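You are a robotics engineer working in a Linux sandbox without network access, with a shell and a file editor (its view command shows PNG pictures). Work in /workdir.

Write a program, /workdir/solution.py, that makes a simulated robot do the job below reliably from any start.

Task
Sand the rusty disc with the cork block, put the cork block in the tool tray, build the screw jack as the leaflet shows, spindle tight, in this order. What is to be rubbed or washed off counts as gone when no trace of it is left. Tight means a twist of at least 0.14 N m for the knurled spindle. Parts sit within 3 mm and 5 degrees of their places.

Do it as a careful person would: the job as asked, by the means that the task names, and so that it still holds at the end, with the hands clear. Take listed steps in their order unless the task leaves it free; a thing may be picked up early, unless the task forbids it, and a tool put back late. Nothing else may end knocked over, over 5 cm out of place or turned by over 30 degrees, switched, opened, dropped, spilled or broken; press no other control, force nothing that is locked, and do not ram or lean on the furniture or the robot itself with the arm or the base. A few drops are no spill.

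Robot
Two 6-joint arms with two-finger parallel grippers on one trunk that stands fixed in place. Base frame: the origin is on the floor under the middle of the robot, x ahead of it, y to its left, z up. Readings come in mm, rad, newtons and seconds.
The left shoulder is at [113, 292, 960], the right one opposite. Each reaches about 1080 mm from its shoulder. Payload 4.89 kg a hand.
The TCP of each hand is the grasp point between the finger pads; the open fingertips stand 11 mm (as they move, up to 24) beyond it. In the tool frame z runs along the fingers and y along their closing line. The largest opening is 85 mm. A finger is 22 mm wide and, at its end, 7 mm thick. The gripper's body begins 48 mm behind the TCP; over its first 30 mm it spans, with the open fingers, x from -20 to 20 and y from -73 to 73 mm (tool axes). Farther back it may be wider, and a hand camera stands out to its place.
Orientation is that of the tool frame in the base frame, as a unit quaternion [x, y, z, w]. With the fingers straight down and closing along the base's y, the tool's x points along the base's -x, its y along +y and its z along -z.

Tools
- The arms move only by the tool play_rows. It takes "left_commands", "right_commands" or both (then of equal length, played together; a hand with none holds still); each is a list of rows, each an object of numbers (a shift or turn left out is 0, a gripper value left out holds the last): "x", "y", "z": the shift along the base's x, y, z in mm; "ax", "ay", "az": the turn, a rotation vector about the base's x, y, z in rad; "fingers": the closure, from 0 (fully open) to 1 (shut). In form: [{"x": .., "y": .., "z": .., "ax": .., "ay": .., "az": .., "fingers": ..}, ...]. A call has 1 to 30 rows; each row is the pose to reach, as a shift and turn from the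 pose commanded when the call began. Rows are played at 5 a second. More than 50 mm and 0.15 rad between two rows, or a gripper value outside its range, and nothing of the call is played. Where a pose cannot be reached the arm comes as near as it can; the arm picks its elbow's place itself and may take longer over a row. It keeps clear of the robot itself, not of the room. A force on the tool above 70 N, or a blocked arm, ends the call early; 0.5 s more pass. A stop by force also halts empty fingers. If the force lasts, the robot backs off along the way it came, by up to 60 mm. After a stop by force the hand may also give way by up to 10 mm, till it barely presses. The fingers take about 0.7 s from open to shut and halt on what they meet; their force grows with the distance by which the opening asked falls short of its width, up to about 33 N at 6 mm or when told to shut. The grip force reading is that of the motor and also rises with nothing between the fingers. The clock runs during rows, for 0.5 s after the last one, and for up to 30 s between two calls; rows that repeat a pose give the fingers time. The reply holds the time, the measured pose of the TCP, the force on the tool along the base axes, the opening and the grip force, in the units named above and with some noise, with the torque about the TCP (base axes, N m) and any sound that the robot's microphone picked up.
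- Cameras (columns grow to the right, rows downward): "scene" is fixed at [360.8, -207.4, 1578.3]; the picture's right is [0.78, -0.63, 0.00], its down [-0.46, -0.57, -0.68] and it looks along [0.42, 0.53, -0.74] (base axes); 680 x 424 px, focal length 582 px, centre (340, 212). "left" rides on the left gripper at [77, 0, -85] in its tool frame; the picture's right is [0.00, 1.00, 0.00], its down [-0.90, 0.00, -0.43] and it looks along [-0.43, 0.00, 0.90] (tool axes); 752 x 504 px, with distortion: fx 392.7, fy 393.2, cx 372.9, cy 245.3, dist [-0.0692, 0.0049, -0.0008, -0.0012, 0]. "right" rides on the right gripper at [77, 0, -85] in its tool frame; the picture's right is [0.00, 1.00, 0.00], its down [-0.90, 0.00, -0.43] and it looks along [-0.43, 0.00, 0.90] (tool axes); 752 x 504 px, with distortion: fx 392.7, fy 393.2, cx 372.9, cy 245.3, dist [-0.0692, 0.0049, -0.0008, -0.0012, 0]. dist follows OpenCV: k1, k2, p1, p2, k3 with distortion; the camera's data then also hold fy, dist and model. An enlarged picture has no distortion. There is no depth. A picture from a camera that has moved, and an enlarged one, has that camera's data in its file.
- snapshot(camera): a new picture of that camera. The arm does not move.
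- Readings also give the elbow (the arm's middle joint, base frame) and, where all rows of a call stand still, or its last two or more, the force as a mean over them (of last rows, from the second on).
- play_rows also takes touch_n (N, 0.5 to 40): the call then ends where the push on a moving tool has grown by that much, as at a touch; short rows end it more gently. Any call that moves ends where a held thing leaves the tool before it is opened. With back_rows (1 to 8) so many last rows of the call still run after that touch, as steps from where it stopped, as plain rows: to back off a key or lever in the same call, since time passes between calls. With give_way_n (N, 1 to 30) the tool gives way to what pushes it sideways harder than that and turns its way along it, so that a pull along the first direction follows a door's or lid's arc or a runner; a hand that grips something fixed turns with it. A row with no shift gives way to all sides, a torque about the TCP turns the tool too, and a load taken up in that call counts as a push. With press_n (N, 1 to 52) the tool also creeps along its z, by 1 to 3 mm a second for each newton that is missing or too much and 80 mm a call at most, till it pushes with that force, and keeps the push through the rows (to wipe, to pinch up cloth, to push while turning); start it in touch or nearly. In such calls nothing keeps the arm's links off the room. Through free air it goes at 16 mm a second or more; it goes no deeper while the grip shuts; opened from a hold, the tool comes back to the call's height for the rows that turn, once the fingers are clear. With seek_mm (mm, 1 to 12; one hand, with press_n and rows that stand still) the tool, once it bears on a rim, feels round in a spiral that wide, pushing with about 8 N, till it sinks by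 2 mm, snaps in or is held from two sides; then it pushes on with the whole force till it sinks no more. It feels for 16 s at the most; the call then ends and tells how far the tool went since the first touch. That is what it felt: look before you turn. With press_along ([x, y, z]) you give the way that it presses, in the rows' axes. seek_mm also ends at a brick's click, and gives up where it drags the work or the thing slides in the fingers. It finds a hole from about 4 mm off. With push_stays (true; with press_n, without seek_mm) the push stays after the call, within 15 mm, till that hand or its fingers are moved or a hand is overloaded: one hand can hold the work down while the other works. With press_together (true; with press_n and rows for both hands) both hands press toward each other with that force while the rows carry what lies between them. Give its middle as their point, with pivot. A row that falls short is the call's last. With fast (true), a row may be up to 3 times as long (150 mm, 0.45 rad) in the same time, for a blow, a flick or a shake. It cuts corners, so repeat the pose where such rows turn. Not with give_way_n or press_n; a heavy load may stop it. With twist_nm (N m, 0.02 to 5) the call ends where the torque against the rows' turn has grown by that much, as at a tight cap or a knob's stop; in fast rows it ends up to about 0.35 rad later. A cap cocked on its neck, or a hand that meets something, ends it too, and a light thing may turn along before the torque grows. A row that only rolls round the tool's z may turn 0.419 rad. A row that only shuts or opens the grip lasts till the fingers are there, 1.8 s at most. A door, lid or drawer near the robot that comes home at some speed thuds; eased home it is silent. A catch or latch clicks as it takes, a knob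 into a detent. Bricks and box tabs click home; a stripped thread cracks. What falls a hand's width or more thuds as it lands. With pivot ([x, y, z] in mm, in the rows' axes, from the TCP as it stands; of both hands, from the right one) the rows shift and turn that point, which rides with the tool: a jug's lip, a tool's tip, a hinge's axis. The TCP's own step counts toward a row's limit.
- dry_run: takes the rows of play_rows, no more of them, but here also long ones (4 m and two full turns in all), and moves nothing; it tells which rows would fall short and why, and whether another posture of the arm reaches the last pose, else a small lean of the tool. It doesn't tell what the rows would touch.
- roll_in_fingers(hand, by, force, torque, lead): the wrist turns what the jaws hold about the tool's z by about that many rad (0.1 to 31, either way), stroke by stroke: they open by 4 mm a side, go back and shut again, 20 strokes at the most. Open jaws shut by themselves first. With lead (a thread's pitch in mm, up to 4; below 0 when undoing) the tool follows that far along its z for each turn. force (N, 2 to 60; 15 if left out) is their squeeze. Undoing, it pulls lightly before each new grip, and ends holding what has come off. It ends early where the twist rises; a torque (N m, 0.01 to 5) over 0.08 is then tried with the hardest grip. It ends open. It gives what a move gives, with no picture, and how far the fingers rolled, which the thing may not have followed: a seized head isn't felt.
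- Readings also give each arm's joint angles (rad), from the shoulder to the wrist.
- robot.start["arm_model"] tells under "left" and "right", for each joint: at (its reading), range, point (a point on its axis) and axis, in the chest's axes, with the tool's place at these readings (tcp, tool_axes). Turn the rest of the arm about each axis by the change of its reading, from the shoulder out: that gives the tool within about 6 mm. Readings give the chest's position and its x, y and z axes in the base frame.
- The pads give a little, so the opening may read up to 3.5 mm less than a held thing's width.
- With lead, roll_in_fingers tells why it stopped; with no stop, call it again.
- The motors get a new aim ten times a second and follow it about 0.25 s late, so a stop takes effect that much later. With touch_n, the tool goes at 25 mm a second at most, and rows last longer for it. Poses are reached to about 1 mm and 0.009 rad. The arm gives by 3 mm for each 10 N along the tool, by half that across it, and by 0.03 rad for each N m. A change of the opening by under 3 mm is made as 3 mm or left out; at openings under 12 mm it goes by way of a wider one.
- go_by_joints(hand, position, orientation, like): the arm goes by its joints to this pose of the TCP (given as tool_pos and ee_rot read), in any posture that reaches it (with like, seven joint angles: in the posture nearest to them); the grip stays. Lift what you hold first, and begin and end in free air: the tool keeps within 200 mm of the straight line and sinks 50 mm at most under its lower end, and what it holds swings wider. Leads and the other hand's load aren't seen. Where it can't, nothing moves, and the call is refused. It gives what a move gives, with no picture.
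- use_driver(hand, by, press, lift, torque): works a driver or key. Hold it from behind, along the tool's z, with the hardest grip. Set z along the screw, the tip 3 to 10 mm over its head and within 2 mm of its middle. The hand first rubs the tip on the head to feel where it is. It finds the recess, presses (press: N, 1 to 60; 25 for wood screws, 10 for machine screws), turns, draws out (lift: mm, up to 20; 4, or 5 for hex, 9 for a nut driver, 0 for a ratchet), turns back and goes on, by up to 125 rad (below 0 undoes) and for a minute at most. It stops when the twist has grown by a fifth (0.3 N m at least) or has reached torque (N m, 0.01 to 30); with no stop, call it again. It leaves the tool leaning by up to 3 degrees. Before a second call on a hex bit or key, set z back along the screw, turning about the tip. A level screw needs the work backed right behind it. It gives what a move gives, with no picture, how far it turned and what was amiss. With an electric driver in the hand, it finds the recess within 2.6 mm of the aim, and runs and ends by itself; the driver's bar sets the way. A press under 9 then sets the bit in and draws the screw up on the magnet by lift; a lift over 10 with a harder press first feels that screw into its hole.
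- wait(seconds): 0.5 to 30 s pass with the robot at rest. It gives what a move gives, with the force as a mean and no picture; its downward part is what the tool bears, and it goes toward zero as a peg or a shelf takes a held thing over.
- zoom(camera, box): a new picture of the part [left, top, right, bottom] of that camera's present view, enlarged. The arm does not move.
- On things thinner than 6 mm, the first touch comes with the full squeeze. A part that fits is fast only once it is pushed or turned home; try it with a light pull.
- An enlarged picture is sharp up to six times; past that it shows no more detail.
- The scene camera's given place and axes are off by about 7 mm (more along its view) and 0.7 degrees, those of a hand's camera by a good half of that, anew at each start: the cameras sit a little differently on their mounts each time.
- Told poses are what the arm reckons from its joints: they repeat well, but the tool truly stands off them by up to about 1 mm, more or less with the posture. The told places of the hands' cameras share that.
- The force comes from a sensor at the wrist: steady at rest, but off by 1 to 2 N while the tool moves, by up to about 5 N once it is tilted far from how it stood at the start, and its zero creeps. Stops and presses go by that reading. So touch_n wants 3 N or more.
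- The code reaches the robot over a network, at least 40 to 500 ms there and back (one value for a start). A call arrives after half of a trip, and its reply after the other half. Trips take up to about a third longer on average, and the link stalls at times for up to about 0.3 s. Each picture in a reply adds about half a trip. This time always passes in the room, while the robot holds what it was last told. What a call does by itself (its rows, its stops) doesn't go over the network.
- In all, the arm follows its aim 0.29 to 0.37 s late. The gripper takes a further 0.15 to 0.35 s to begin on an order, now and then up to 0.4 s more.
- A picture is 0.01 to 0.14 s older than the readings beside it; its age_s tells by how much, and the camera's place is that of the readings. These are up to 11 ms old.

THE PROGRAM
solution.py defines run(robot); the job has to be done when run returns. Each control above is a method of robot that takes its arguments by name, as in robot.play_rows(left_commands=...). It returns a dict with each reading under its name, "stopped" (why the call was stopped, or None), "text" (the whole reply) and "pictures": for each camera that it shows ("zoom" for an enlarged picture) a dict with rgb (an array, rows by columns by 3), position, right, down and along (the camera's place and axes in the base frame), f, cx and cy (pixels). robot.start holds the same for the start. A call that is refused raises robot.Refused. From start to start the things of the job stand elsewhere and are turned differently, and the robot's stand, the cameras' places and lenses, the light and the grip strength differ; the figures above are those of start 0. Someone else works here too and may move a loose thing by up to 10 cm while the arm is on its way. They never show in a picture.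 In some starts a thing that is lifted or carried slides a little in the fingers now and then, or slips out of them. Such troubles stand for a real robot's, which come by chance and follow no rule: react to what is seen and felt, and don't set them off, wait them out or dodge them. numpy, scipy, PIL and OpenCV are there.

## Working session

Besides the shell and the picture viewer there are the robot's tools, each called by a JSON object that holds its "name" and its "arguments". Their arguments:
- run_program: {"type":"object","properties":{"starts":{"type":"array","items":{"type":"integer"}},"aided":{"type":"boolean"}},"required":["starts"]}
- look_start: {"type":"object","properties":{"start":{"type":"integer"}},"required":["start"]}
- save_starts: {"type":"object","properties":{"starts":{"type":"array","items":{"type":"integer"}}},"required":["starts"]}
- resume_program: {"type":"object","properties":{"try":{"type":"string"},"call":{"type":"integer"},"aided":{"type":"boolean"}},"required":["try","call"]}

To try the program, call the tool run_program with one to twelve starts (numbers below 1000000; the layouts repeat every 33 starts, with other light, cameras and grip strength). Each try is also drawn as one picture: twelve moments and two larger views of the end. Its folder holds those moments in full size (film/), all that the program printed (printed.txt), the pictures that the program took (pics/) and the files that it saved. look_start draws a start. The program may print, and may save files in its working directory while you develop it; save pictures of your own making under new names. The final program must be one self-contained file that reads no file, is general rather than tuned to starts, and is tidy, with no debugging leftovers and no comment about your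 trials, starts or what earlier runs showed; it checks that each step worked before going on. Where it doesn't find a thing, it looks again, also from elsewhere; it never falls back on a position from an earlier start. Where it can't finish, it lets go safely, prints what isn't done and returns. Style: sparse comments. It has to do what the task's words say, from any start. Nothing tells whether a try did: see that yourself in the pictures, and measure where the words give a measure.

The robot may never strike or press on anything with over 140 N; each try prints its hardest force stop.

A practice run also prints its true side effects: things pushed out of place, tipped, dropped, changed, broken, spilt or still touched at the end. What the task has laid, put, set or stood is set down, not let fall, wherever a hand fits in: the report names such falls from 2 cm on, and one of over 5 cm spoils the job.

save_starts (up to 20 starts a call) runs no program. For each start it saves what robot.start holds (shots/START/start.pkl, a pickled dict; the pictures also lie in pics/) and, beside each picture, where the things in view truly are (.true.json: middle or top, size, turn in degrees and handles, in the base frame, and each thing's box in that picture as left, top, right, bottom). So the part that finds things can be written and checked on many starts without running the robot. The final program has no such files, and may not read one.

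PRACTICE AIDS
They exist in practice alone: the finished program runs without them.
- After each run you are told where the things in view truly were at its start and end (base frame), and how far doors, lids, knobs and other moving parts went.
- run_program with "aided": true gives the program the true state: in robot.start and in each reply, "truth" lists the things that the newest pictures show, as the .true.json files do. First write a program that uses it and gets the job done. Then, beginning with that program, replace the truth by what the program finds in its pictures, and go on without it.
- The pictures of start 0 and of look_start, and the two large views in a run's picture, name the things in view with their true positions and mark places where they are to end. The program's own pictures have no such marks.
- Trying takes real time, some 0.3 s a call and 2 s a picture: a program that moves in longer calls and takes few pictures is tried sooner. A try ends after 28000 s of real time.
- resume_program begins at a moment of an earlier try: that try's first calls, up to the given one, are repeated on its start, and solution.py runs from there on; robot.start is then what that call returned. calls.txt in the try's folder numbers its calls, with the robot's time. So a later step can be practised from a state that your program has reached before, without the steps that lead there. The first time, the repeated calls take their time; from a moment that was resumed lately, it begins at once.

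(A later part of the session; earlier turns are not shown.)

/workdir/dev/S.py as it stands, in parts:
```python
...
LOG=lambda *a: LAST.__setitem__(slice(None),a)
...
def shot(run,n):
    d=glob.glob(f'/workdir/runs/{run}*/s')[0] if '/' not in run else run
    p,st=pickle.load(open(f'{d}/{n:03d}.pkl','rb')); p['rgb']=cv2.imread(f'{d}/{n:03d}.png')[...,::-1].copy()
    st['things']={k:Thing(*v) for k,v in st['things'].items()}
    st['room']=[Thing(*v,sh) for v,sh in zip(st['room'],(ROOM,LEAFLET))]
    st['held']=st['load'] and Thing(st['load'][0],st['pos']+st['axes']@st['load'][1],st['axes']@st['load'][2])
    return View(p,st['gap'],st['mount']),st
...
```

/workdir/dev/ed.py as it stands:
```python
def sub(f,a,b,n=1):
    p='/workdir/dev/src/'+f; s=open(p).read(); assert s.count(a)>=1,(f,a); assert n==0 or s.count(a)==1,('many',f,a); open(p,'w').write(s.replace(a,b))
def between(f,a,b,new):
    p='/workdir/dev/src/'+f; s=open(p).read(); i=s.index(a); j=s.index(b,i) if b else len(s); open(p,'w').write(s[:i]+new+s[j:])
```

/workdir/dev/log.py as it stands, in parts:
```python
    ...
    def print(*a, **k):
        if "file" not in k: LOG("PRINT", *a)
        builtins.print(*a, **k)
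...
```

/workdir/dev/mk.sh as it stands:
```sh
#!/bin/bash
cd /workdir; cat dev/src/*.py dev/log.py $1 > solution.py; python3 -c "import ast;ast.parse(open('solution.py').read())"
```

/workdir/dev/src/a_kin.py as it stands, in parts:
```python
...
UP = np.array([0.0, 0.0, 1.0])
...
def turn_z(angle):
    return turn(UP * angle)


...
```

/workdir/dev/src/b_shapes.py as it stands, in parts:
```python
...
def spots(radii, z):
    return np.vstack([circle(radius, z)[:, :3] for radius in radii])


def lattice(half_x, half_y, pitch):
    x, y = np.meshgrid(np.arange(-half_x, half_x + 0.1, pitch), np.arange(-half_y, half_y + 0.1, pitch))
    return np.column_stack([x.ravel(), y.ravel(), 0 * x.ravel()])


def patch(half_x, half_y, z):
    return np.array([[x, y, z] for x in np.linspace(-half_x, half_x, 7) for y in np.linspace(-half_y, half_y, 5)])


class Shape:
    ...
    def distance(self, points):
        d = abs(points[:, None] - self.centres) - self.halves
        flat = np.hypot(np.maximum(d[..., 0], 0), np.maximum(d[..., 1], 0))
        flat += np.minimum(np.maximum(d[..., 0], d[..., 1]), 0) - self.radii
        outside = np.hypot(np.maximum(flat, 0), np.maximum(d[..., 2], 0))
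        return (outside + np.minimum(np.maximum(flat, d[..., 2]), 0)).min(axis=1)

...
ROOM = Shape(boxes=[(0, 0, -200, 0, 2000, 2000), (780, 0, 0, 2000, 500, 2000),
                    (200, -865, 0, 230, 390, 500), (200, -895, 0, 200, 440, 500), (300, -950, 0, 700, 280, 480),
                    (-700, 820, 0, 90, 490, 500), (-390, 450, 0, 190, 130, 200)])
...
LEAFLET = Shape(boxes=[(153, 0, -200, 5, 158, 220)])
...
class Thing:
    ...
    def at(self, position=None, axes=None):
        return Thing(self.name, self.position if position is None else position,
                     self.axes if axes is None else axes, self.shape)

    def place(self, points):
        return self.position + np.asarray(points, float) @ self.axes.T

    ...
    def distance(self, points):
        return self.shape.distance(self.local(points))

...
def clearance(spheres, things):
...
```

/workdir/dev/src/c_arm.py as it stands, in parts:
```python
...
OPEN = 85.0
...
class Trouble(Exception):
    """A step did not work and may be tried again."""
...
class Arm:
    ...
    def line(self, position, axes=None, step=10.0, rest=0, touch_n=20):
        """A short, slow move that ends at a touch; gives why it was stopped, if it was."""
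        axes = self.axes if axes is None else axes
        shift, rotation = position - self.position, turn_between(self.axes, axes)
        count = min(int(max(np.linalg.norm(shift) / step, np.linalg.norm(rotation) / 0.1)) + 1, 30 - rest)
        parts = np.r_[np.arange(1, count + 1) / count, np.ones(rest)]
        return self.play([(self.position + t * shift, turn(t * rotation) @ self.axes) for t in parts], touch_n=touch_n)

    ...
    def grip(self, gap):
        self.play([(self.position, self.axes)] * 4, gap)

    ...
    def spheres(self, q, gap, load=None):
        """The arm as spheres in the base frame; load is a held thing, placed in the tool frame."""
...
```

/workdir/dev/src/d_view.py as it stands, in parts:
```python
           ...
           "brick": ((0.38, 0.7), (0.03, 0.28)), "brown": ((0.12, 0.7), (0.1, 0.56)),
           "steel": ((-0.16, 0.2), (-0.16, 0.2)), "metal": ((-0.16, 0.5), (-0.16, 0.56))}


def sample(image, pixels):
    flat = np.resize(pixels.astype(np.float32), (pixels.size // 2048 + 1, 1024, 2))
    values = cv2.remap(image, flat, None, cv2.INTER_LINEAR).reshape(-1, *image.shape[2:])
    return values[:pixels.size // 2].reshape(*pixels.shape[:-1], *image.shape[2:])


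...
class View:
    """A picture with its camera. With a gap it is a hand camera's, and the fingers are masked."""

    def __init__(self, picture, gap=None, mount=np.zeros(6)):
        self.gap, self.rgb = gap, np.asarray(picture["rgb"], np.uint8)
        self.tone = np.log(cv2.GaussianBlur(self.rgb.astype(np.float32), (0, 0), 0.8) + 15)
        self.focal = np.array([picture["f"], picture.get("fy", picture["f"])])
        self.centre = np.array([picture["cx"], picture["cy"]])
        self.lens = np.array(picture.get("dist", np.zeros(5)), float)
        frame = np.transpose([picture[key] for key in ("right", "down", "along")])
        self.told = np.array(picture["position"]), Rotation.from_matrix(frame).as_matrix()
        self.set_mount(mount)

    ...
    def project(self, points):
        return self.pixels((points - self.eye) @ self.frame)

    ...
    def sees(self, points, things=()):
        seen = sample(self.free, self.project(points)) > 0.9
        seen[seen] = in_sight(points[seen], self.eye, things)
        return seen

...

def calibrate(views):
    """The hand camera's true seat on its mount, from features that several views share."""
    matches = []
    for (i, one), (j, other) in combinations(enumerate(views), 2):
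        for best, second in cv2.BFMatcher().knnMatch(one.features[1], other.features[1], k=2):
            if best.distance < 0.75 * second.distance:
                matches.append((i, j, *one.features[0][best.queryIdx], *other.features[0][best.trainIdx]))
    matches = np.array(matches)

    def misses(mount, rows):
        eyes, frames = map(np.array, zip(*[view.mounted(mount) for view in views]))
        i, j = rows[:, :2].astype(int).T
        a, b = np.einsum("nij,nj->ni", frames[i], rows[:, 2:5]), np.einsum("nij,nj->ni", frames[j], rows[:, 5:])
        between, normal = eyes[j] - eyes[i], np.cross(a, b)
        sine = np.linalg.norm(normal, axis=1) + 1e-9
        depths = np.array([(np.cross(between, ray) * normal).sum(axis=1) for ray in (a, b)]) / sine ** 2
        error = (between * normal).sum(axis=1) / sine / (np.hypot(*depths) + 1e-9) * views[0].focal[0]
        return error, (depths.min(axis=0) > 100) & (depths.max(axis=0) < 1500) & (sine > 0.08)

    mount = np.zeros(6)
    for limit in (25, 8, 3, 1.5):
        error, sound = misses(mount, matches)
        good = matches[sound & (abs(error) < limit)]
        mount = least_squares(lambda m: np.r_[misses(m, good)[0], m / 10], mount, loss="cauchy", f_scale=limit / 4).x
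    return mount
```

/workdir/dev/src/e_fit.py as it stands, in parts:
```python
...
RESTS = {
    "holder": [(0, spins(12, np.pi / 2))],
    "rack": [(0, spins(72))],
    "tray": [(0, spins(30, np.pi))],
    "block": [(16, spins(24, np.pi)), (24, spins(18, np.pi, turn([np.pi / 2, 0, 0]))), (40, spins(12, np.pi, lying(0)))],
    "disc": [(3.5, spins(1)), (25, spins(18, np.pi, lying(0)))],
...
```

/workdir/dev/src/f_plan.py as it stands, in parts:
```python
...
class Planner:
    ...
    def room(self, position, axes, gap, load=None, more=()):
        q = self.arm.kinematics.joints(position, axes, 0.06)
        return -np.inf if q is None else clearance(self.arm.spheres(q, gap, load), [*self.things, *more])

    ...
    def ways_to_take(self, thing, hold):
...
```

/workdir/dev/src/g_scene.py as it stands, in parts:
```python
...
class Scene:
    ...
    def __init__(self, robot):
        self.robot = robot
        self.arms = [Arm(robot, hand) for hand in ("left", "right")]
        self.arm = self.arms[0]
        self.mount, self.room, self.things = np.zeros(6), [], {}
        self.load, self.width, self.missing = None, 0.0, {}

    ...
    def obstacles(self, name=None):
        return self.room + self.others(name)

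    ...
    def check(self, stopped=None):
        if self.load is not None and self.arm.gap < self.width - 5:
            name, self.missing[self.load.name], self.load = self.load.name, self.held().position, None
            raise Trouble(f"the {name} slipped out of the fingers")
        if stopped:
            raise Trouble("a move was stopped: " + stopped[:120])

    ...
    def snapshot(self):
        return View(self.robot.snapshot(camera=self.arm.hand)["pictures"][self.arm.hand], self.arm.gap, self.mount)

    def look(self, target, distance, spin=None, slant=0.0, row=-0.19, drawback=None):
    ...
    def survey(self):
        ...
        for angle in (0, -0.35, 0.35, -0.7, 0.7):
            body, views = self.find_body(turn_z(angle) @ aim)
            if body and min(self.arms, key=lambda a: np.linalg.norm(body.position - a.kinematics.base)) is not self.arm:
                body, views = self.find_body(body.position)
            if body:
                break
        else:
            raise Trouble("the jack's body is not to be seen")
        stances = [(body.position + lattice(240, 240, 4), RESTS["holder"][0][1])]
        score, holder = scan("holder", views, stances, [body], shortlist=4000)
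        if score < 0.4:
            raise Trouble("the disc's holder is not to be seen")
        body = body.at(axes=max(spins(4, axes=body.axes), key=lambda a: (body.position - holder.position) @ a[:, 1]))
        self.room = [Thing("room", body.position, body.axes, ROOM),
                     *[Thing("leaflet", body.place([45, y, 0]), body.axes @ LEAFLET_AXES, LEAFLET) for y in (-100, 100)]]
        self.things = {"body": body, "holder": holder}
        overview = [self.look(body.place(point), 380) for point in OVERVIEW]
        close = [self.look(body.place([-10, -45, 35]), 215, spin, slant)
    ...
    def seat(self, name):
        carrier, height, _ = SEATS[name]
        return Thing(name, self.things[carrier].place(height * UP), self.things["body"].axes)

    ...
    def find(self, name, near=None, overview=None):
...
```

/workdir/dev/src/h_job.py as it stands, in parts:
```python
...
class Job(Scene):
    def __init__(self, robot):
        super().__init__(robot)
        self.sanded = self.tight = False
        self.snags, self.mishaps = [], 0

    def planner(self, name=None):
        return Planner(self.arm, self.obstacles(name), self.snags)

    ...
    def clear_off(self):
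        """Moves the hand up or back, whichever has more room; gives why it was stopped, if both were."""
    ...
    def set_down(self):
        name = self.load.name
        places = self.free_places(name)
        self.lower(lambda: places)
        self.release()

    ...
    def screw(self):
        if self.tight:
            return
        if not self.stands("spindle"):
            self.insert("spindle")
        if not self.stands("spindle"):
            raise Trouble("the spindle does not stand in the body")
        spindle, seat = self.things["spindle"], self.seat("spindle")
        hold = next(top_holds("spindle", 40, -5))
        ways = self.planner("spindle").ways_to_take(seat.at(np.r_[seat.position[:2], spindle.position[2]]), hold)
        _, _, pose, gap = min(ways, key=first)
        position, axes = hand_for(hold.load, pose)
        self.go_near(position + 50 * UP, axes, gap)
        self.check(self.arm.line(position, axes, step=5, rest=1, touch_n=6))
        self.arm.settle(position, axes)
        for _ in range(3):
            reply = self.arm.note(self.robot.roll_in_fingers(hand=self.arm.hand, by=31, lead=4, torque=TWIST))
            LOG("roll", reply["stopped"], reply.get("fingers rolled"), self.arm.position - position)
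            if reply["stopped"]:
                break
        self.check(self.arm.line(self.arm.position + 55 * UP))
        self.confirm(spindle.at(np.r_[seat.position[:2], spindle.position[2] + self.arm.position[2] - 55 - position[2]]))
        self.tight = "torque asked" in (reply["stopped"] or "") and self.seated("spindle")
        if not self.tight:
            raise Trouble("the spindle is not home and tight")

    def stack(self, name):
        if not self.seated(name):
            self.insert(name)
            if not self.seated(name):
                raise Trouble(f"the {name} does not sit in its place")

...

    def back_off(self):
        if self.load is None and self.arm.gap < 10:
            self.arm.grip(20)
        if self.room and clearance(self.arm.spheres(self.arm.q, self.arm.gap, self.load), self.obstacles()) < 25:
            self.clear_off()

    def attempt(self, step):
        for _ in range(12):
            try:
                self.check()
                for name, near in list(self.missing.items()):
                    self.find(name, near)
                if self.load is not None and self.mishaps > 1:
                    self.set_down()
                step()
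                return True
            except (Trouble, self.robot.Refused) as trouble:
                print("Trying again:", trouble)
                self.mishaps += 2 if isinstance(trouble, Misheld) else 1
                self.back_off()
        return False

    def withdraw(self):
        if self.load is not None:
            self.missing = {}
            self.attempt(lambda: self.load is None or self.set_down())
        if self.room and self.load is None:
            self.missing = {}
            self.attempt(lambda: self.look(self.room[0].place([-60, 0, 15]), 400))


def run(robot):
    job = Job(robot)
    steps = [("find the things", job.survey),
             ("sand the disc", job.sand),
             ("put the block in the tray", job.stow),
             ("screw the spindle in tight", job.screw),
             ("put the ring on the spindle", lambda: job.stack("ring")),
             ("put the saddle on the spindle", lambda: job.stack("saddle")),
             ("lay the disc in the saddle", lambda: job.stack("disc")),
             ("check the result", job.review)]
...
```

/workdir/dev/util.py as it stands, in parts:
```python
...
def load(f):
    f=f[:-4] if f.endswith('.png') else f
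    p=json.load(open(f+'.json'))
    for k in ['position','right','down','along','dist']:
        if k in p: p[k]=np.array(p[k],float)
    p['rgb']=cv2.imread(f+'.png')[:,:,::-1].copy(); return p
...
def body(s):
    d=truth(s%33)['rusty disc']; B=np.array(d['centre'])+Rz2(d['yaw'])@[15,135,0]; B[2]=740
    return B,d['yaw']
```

View /workdir/dev/m.png

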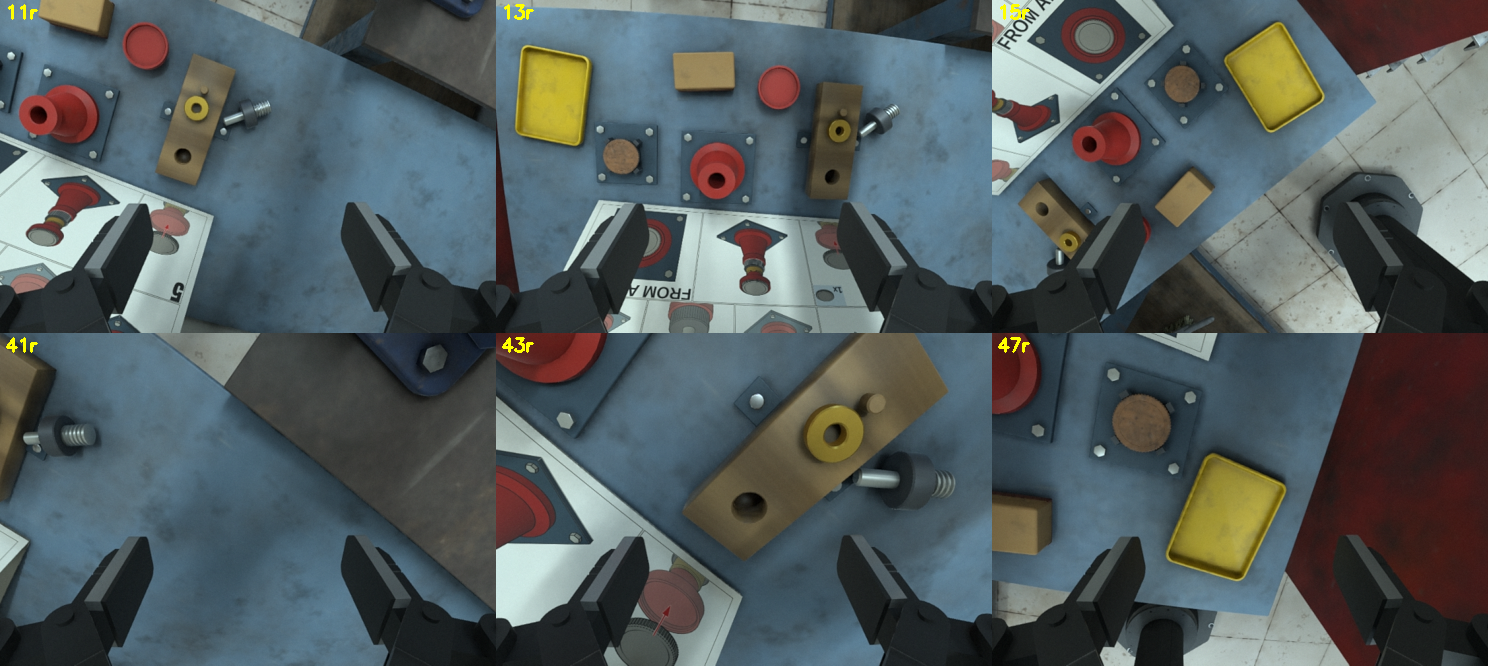

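```bash
cd /workdir; cat > dev/t41.py <<'E'
from S import *
rows=[];seen=set()
for d in sorted(glob.glob('/workdir/runs/0[123]*_start*/s'))[::-1]:
    s=int(d.split('start')[1].split('/')[0])
    if s in seen: continue
    ns=sorted(int(os.path.basename(f)[:3]) for f in glob.glob(d+'/*.pkl'))
    if len(ns)<14 or ns[0]>6: continue
    try:
        st=next(st for st in (pickle.load(open(f'{d}/{n:03d}.pkl','rb'))[1] for n in ns[12:]) if 'spindle' in st['things'])
    except StopIteration:
        if s!=224: continue
        st=pickle.load(open(f'{d}/{ns[13]:03d}.pkl','rb'))[1]
        st['things']['rack']=('rack',np.array([751.5,418,740.]),turn_z(np.radians(3)))
        st['things']['block']=('block',np.array([683,236,756.]),turn_z(np.radians(95)))
        st['things']['tray']=('tray',np.array([727,24,740.]),turn_z(np.radians(-99)))
        st['things']['ring']=('ring',np.array([751,428,773.]),np.eye(3))
    seen.add(s)
    th={k:Thing(*v) for k,v in st['things'].items()}; room=[Thing(*v,sh) for v,sh in zip(st['room'],(ROOM,LEAFLET))]
    vs=[View(shot(d,n)[0].picture,85,st['mount']) for n in ns[4:7]]
    def chroma(P,oth):
        c=np.vstack([-np.diff(sample(v.tone,v.project(P[v.sees(P,oth)]))) for v in vs if v.sees(P,oth).any()]); return np.median(c,axis=0)
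    r={}
    P=room[0].place(lattice(90,250,20)+[-50,50,0.5]); P=P[np.min([t.distance(P) for t in th.values()],axis=0)>15]
    r['table']=chroma(P,list(th.values()))
    r['leaf']=chroma(room[1].place(lattice(10,200,10)+[14,0,6]),list(th.values()))
    for n in ('rack','block','tray','body','ring','disc'):
        P=th[n].place(patch(35,19,16) if n=='block' else spots([8,18],3.5) if n=='disc' else th[n].shape.skin)
        r[n]=chroma(P,[t for k,t in th.items() if k!=n and k!='holder'])
    rows.append((s,r))
pickle.dump(rows,open('/workdir/dev/chroma.pkl','wb'))
rows.sort(key=lambda x:x[1]['rack'][0])
for s,r in rows[:5]+rows[-3:]: print(s,*[f"{k} {v}" for k,v in r.items()])
print(len(rows))
for k in rows[0][1]:
    A=np.array([r[k] for s,r in rows]); T=np.array([r['table'] for s,r in rows]); L=np.array([r['leaf'] for s,r in rows])
    print(k,'mean',A.mean(0),'sd',A.std(0),'min',A.min(0),'max',A.max(0),'| -table sd',(A-T).std(0),'| -leaf sd',(A-L).std(0))
E
python3 dev/t41.py
```

```text
Traceback (most recent call last):
  File "/workdir/dev/t41.py", line 28, in <module>
    r[n]=chroma(P,[t for k,t in th.items() if k!=n and k!='holder'])
         ~~~~~~^^^^^^^^^^^^^^^^^^^^^^^^^^^^^^^^^^^^^^^^^^^^^^^^^^^^^
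  File "/workdir/dev/t41.py", line 21, in chroma
    c=np.vstack([-np.diff(sample(v.tone,v.project(P[v.sees(P,oth)]))) for v in vs if v.sees(P,oth).any()]); return np.median(c,axis=0)
ValueError: need at least one array to concatenate
```

```bash
cd /workdir; python3 - <<'E'
s=open('dev/t41.py').read()
s=s.replace("c=np.vstack([-np.diff(sample(v.tone,v.project(P[v.sees(P,oth)]))) for v in vs if v.sees(P,oth).any()]); return np.median(c,axis=0)",
"c=[-np.diff(sample(v.tone,v.project(P[v.sees(P,oth)]))) for v in vs if v.sees(P,oth).any()]; return np.median(np.vstack(c),axis=0) if c else np.full(2,np.nan)")
for f in ('mean','std','min','max'):
    s=s.replace(f"A.{f}(0)",f"np.nan{f}(A,0)")
s=s.replace("(A-T).std(0)","np.nanstd(A-T,0)").replace("(A-L).std(0)","np.nanstd(A-L,0)")
open('dev/t41.py','w').write(s)
E
python3 dev/t41.py 2>&1 | tail -22
```

```text
224 table [-0.22 -0.1 ] leaf [-0.1   0.01] rack [0.07 0.22] block [0.12 0.34] tray [0.07 0.94] body [0.79 0.07] ring [0.12 0.75] disc [0.16 0.23]
212 table [-0.15 -0.13] leaf [-0.04 -0.01] rack [0.15 0.24] block [0.17 0.32] tray [0.14 0.98] body [0.84 0.04] ring [0.15 0.7 ] disc [0.22 0.2 ]
31 table [-0.13 -0.12] leaf [-0.02  0.  ] rack [0.17 0.25] block [0.2  0.33] tray [0.16 0.98] body [0.86 0.05] ring [0.19 0.73] disc [0.24 0.21]
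112 table [-0.14 -0.11] leaf [-0.02  0.01] rack [0.18 0.27] block [0.19 0.34] tray [0.17 1.15] body [0.87 0.06] ring [0.19 0.74] disc [0.25 0.22]
24 table [-0.12 -0.08] leaf [-0.    0.05] rack [0.19 0.3 ] block [0.21 0.38] tray [0.18 1.08] body [0.89 0.1 ] ring [0.21 0.79] disc [0.27 0.26]
11 table [-0.04 -0.03] leaf [0.07 0.09] rack [0.26 0.33] block [0.3  0.42] tray [0.26 1.07] body [0.97 0.14] ring [0.29 0.82] disc [0.34 0.3 ]
28 table [-0.03 -0.04] leaf [0.08 0.08] rack [0.27 0.33] block [0.31 0.42] tray [0.27 1.1 ] body [0.96 0.13] ring [0.29 0.82] disc [0.35 0.3 ]
10 table [-0.02 -0.06] leaf [0.09 0.06] rack [0.28 0.32] block [0.31 0.39] tray [0.28 1.06] body [0.98 0.11] ring [0.3  0.77] disc [0.36 0.27]
71
table mean [-0.08 -0.06] sd [0.03 0.03] min [-0.22 -0.13] max [-0.02 -0.01] | -table sd [0. 0.] | -leaf sd [0.01 0.01]
leaf mean [0.03 0.06] sd [0.03 0.03] min [-0.1  -0.01] max [0.09 0.1 ] | -table sd [0.01 0.01] | -leaf sd [0. 0.]
rack mean [0.23 0.31] sd [0.03 0.03] min [0.07 0.22] max [0.28 0.37] | -table sd [0.   0.01] | -leaf sd [0.01 0.01]
block mean [0.25 0.39] sd [0.03 0.03] min [0.12 0.32] max [0.31 0.44] | -table sd [0.01 0.01] | -leaf sd [0.01 0.01]
tray mean [0.22 1.03] sd [0.03 0.08] min [0.07 0.72] max [0.28 1.25] | -table sd [0.01 0.07] | -leaf sd [0.01 0.07]
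body mean [0.92 0.11] sd [0.03 0.03] min [0.79 0.04] max [0.98 0.16] | -table sd [0.02 0.01] | -leaf sd [0.02 0.01]
ring mean [0.25 0.79] sd [0.03 0.03] min [0.12 0.7 ] max [0.3  0.86] | -table sd [0.01 0.01] | -leaf sd [0.01 0.02]
disc mean [0.31 0.26] sd [0.1  0.05] min [0.05 0.06] max [0.98 0.32] | -table sd [0.09 0.04] | -leaf sd [0.09 0.04]
```

```bash
cd /workdir/dev; python3 - <<'E'
from ed import *
sub('d_view.py','''           "steel": ((-0.16, 0.2), (-0.16, 0.2)), "metal": ((-0.16, 0.5), (-0.16, 0.56))}
''','''           "steel": ((-0.16, 0.2), (-0.16, 0.2)), "metal": ((-0.16, 0.5), (-0.16, 0.56))}
BENCH_COLOUR = (-0.085, -0.065)
''')
sub('d_view.py','''    def __init__(self, picture, gap=None, mount=np.zeros(6)):
        self.gap, self.rgb = gap, np.asarray(picture["rgb"], np.uint8)
        self.tone = np.log(cv2.GaussianBlur(self.rgb.astype(np.float32), (0, 0), 0.8) + 15)
''','''    def __init__(self, picture, gap=None, mount=np.zeros(6), cast=0.0):
        self.gap, self.rgb = gap, np.asarray(picture["rgb"], np.uint8)
        self.tone = np.log(cv2.GaussianBlur(self.rgb.astype(np.float32), (0, 0), 0.8) + 15) - cast
''')
sub('d_view.py','''def calibrate(views):''','''def colour_cast(views, middle):
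    """The tones by which the views are off, going by the bench top, which is the bluest surface around a point."""
    points = middle + spots(range(80, 181, 10), 0)
    tones = np.vstack([sample(view.tone, view.project(points[view.sees(points)])) for view in views])
    chroma = -np.diff(tones)
    bench = chroma[chroma.sum(axis=1) < np.percentile(chroma.sum(axis=1), 40)]
    red, green = np.clip(np.median(bench, axis=0) - BENCH_COLOUR, -0.25, 0.25)
    return np.float32([red, 0, -green])


def calibrate(views):''')
sub('g_scene.py','''        self.mount, self.room, self.things = np.zeros(6), [], {}
''','''        self.mount, self.cast, self.room, self.things = np.zeros(6), np.zeros(3, np.float32), [], {}
''')
sub('g_scene.py','''        return View(self.robot.snapshot(camera=self.arm.hand)["pictures"][self.arm.hand], self.arm.gap, self.mount)
''','''        picture = self.robot.snapshot(camera=self.arm.hand)["pictures"][self.arm.hand]
        return View(picture, self.arm.gap, self.mount, self.cast)
''')
sub('g_scene.py','''        stances = [(body.position + lattice(240, 240, 4), RESTS["holder"][0][1])]
''','''        cast = colour_cast(views, body.position)
        self.cast += cast
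        LOG("cast", self.cast)
        for view in views:
            view.tone -= cast
        stances = [(body.position + lattice(240, 240, 4), RESTS["holder"][0][1])]
''')
E
cat > t42.py <<'E'
from S import *
rows=dict(pickle.load(open('/workdir/dev/chroma.pkl','rb')));seen=set();out=[]
for d in sorted(glob.glob('/workdir/runs/0[123]*_start*/s'))[::-1]:
    s=int(d.split('start')[1].split('/')[0])
    if s in seen or s not in rows: continue
    ns=sorted(int(os.path.basename(f)[:3]) for f in glob.glob(d+'/*.pkl'))
    if len(ns)<14 or ns[0]>6: continue
    seen.add(s)
    st=pickle.load(open(f'{d}/{ns[13]:03d}.pkl','rb'))[1]
    vs=[View(shot(d,n)[0].picture,85,st['mount']) for n in ns[:4]]
    c=colour_cast(vs,st['things']['body'][1]); cc=np.array([c[0],-c[2]])
    g=vs[2].rgb[...,1]; 
    out.append((s,*cc,*(rows[s]['rack']-cc),np.median(g),np.percentile(g,99)))
out=np.array(out); print(np.nanmean(out,0),np.nanstd(out,0),np.nanmin(out,0),np.nanmax(out,0),sep='\n'); print(out[out[:,0]==224])
E
cd ..; python3 dev/t42.py
```

```text
[112.66  -0.01  -0.01   0.24   0.32  98.17 224.35]
[94.24  0.03  0.03  0.01  0.01 14.12 22.07]
[  0.    -0.15  -0.09   0.22   0.27  66.   168.  ]
[231.     0.05   0.03   0.25   0.35 129.   255.  ]
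[[224.    -0.15  -0.05   0.22   0.27 111.   227.  ]]
```

```bash
cd /workdir/dev; python3 - <<'E'
from ed import *
between('h_job.py','    def back_off(self):',None,'''    def back_off(self):
        if self.load is None and self.arm.gap < 10:
            self.arm.grip(20)
        if self.room and clearance(self.arm.spheres(self.arm.q, self.arm.gap, self.load), self.obstacles()) < 25:
            self.clear_off()

    def attempt(self, step, tries=12):
        for _ in range(tries):
            try:
                if self.troubled:
                    self.troubled = False
                    self.back_off()
                self.check()
                for name, near in list(self.missing.items()):
                    self.find(name, near)
                if self.load is not None and self.mishaps > 1:
                    self.set_down()
                step()
                return True
            except Exception as trouble:
                LOG(__import__("traceback").format_exc() if not isinstance(trouble, Trouble) else "")
                print("Trying again:", trouble)
                self.troubled = True
                self.mishaps += 2 if isinstance(trouble, Misheld) else 1
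        return False

    def let_go_here(self):
        self.arm.line(self.arm.position - 290 * UP, touch_n=5)
        self.load = None
        self.arm.grip(min(self.width + 12, OPEN))
        self.clear_off()

    def withdraw(self):
        """Sets down what is still held, and takes the hand away from the work."""
        for step in (self.set_down, self.set_down, self.let_go_here):
            self.missing, self.mishaps = {}, 0
            if self.load is not None:
                self.attempt(step, 1)
        if self.room:
            self.missing = {}
            self.attempt(lambda: self.look(self.room[0].place([-60, 0, 15]), 400), 3)


def run(robot):
    job = Job(robot)
    steps = [("find the things", job.survey),
             ("sand the disc", job.sand),
             ("put the block in the tray", job.stow),
             ("screw the spindle in tight", job.screw),
             ("put the ring on the spindle", lambda: job.stack("ring")),
             ("put the saddle on the spindle", lambda: job.stack("saddle")),
             ("lay the disc in the saddle", lambda: job.stack("disc")),
             ("check the result", job.review)]
    while steps and job.attempt(steps[0][1]):
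        LOG("done", steps[0][0])
        steps.pop(0)
    job.withdraw()
    print("Not done: " + "; ".join(title for title, _ in steps) if steps else "The job is done.")
''')
sub('h_job.py','''        self.sanded = self.tight = False
        self.snags, self.mishaps = [], 0
''','''        self.sanded = self.tight = self.troubled = False
        self.snags, self.mishaps = [], 0
''')
sub('h_job.py','''        ways = self.planner("spindle").ways_to_take(seat.at(np.r_[seat.position[:2], spindle.position[2]]), hold)
''','''        ways = list(self.planner("spindle").ways_to_take(seat.at(np.r_[seat.position[:2], spindle.position[2]]), hold))
        if not ways:
            raise Trouble("there is no way to take the spindle's collar")
''')
E
./mk.sh
```

```text
(no output)
```

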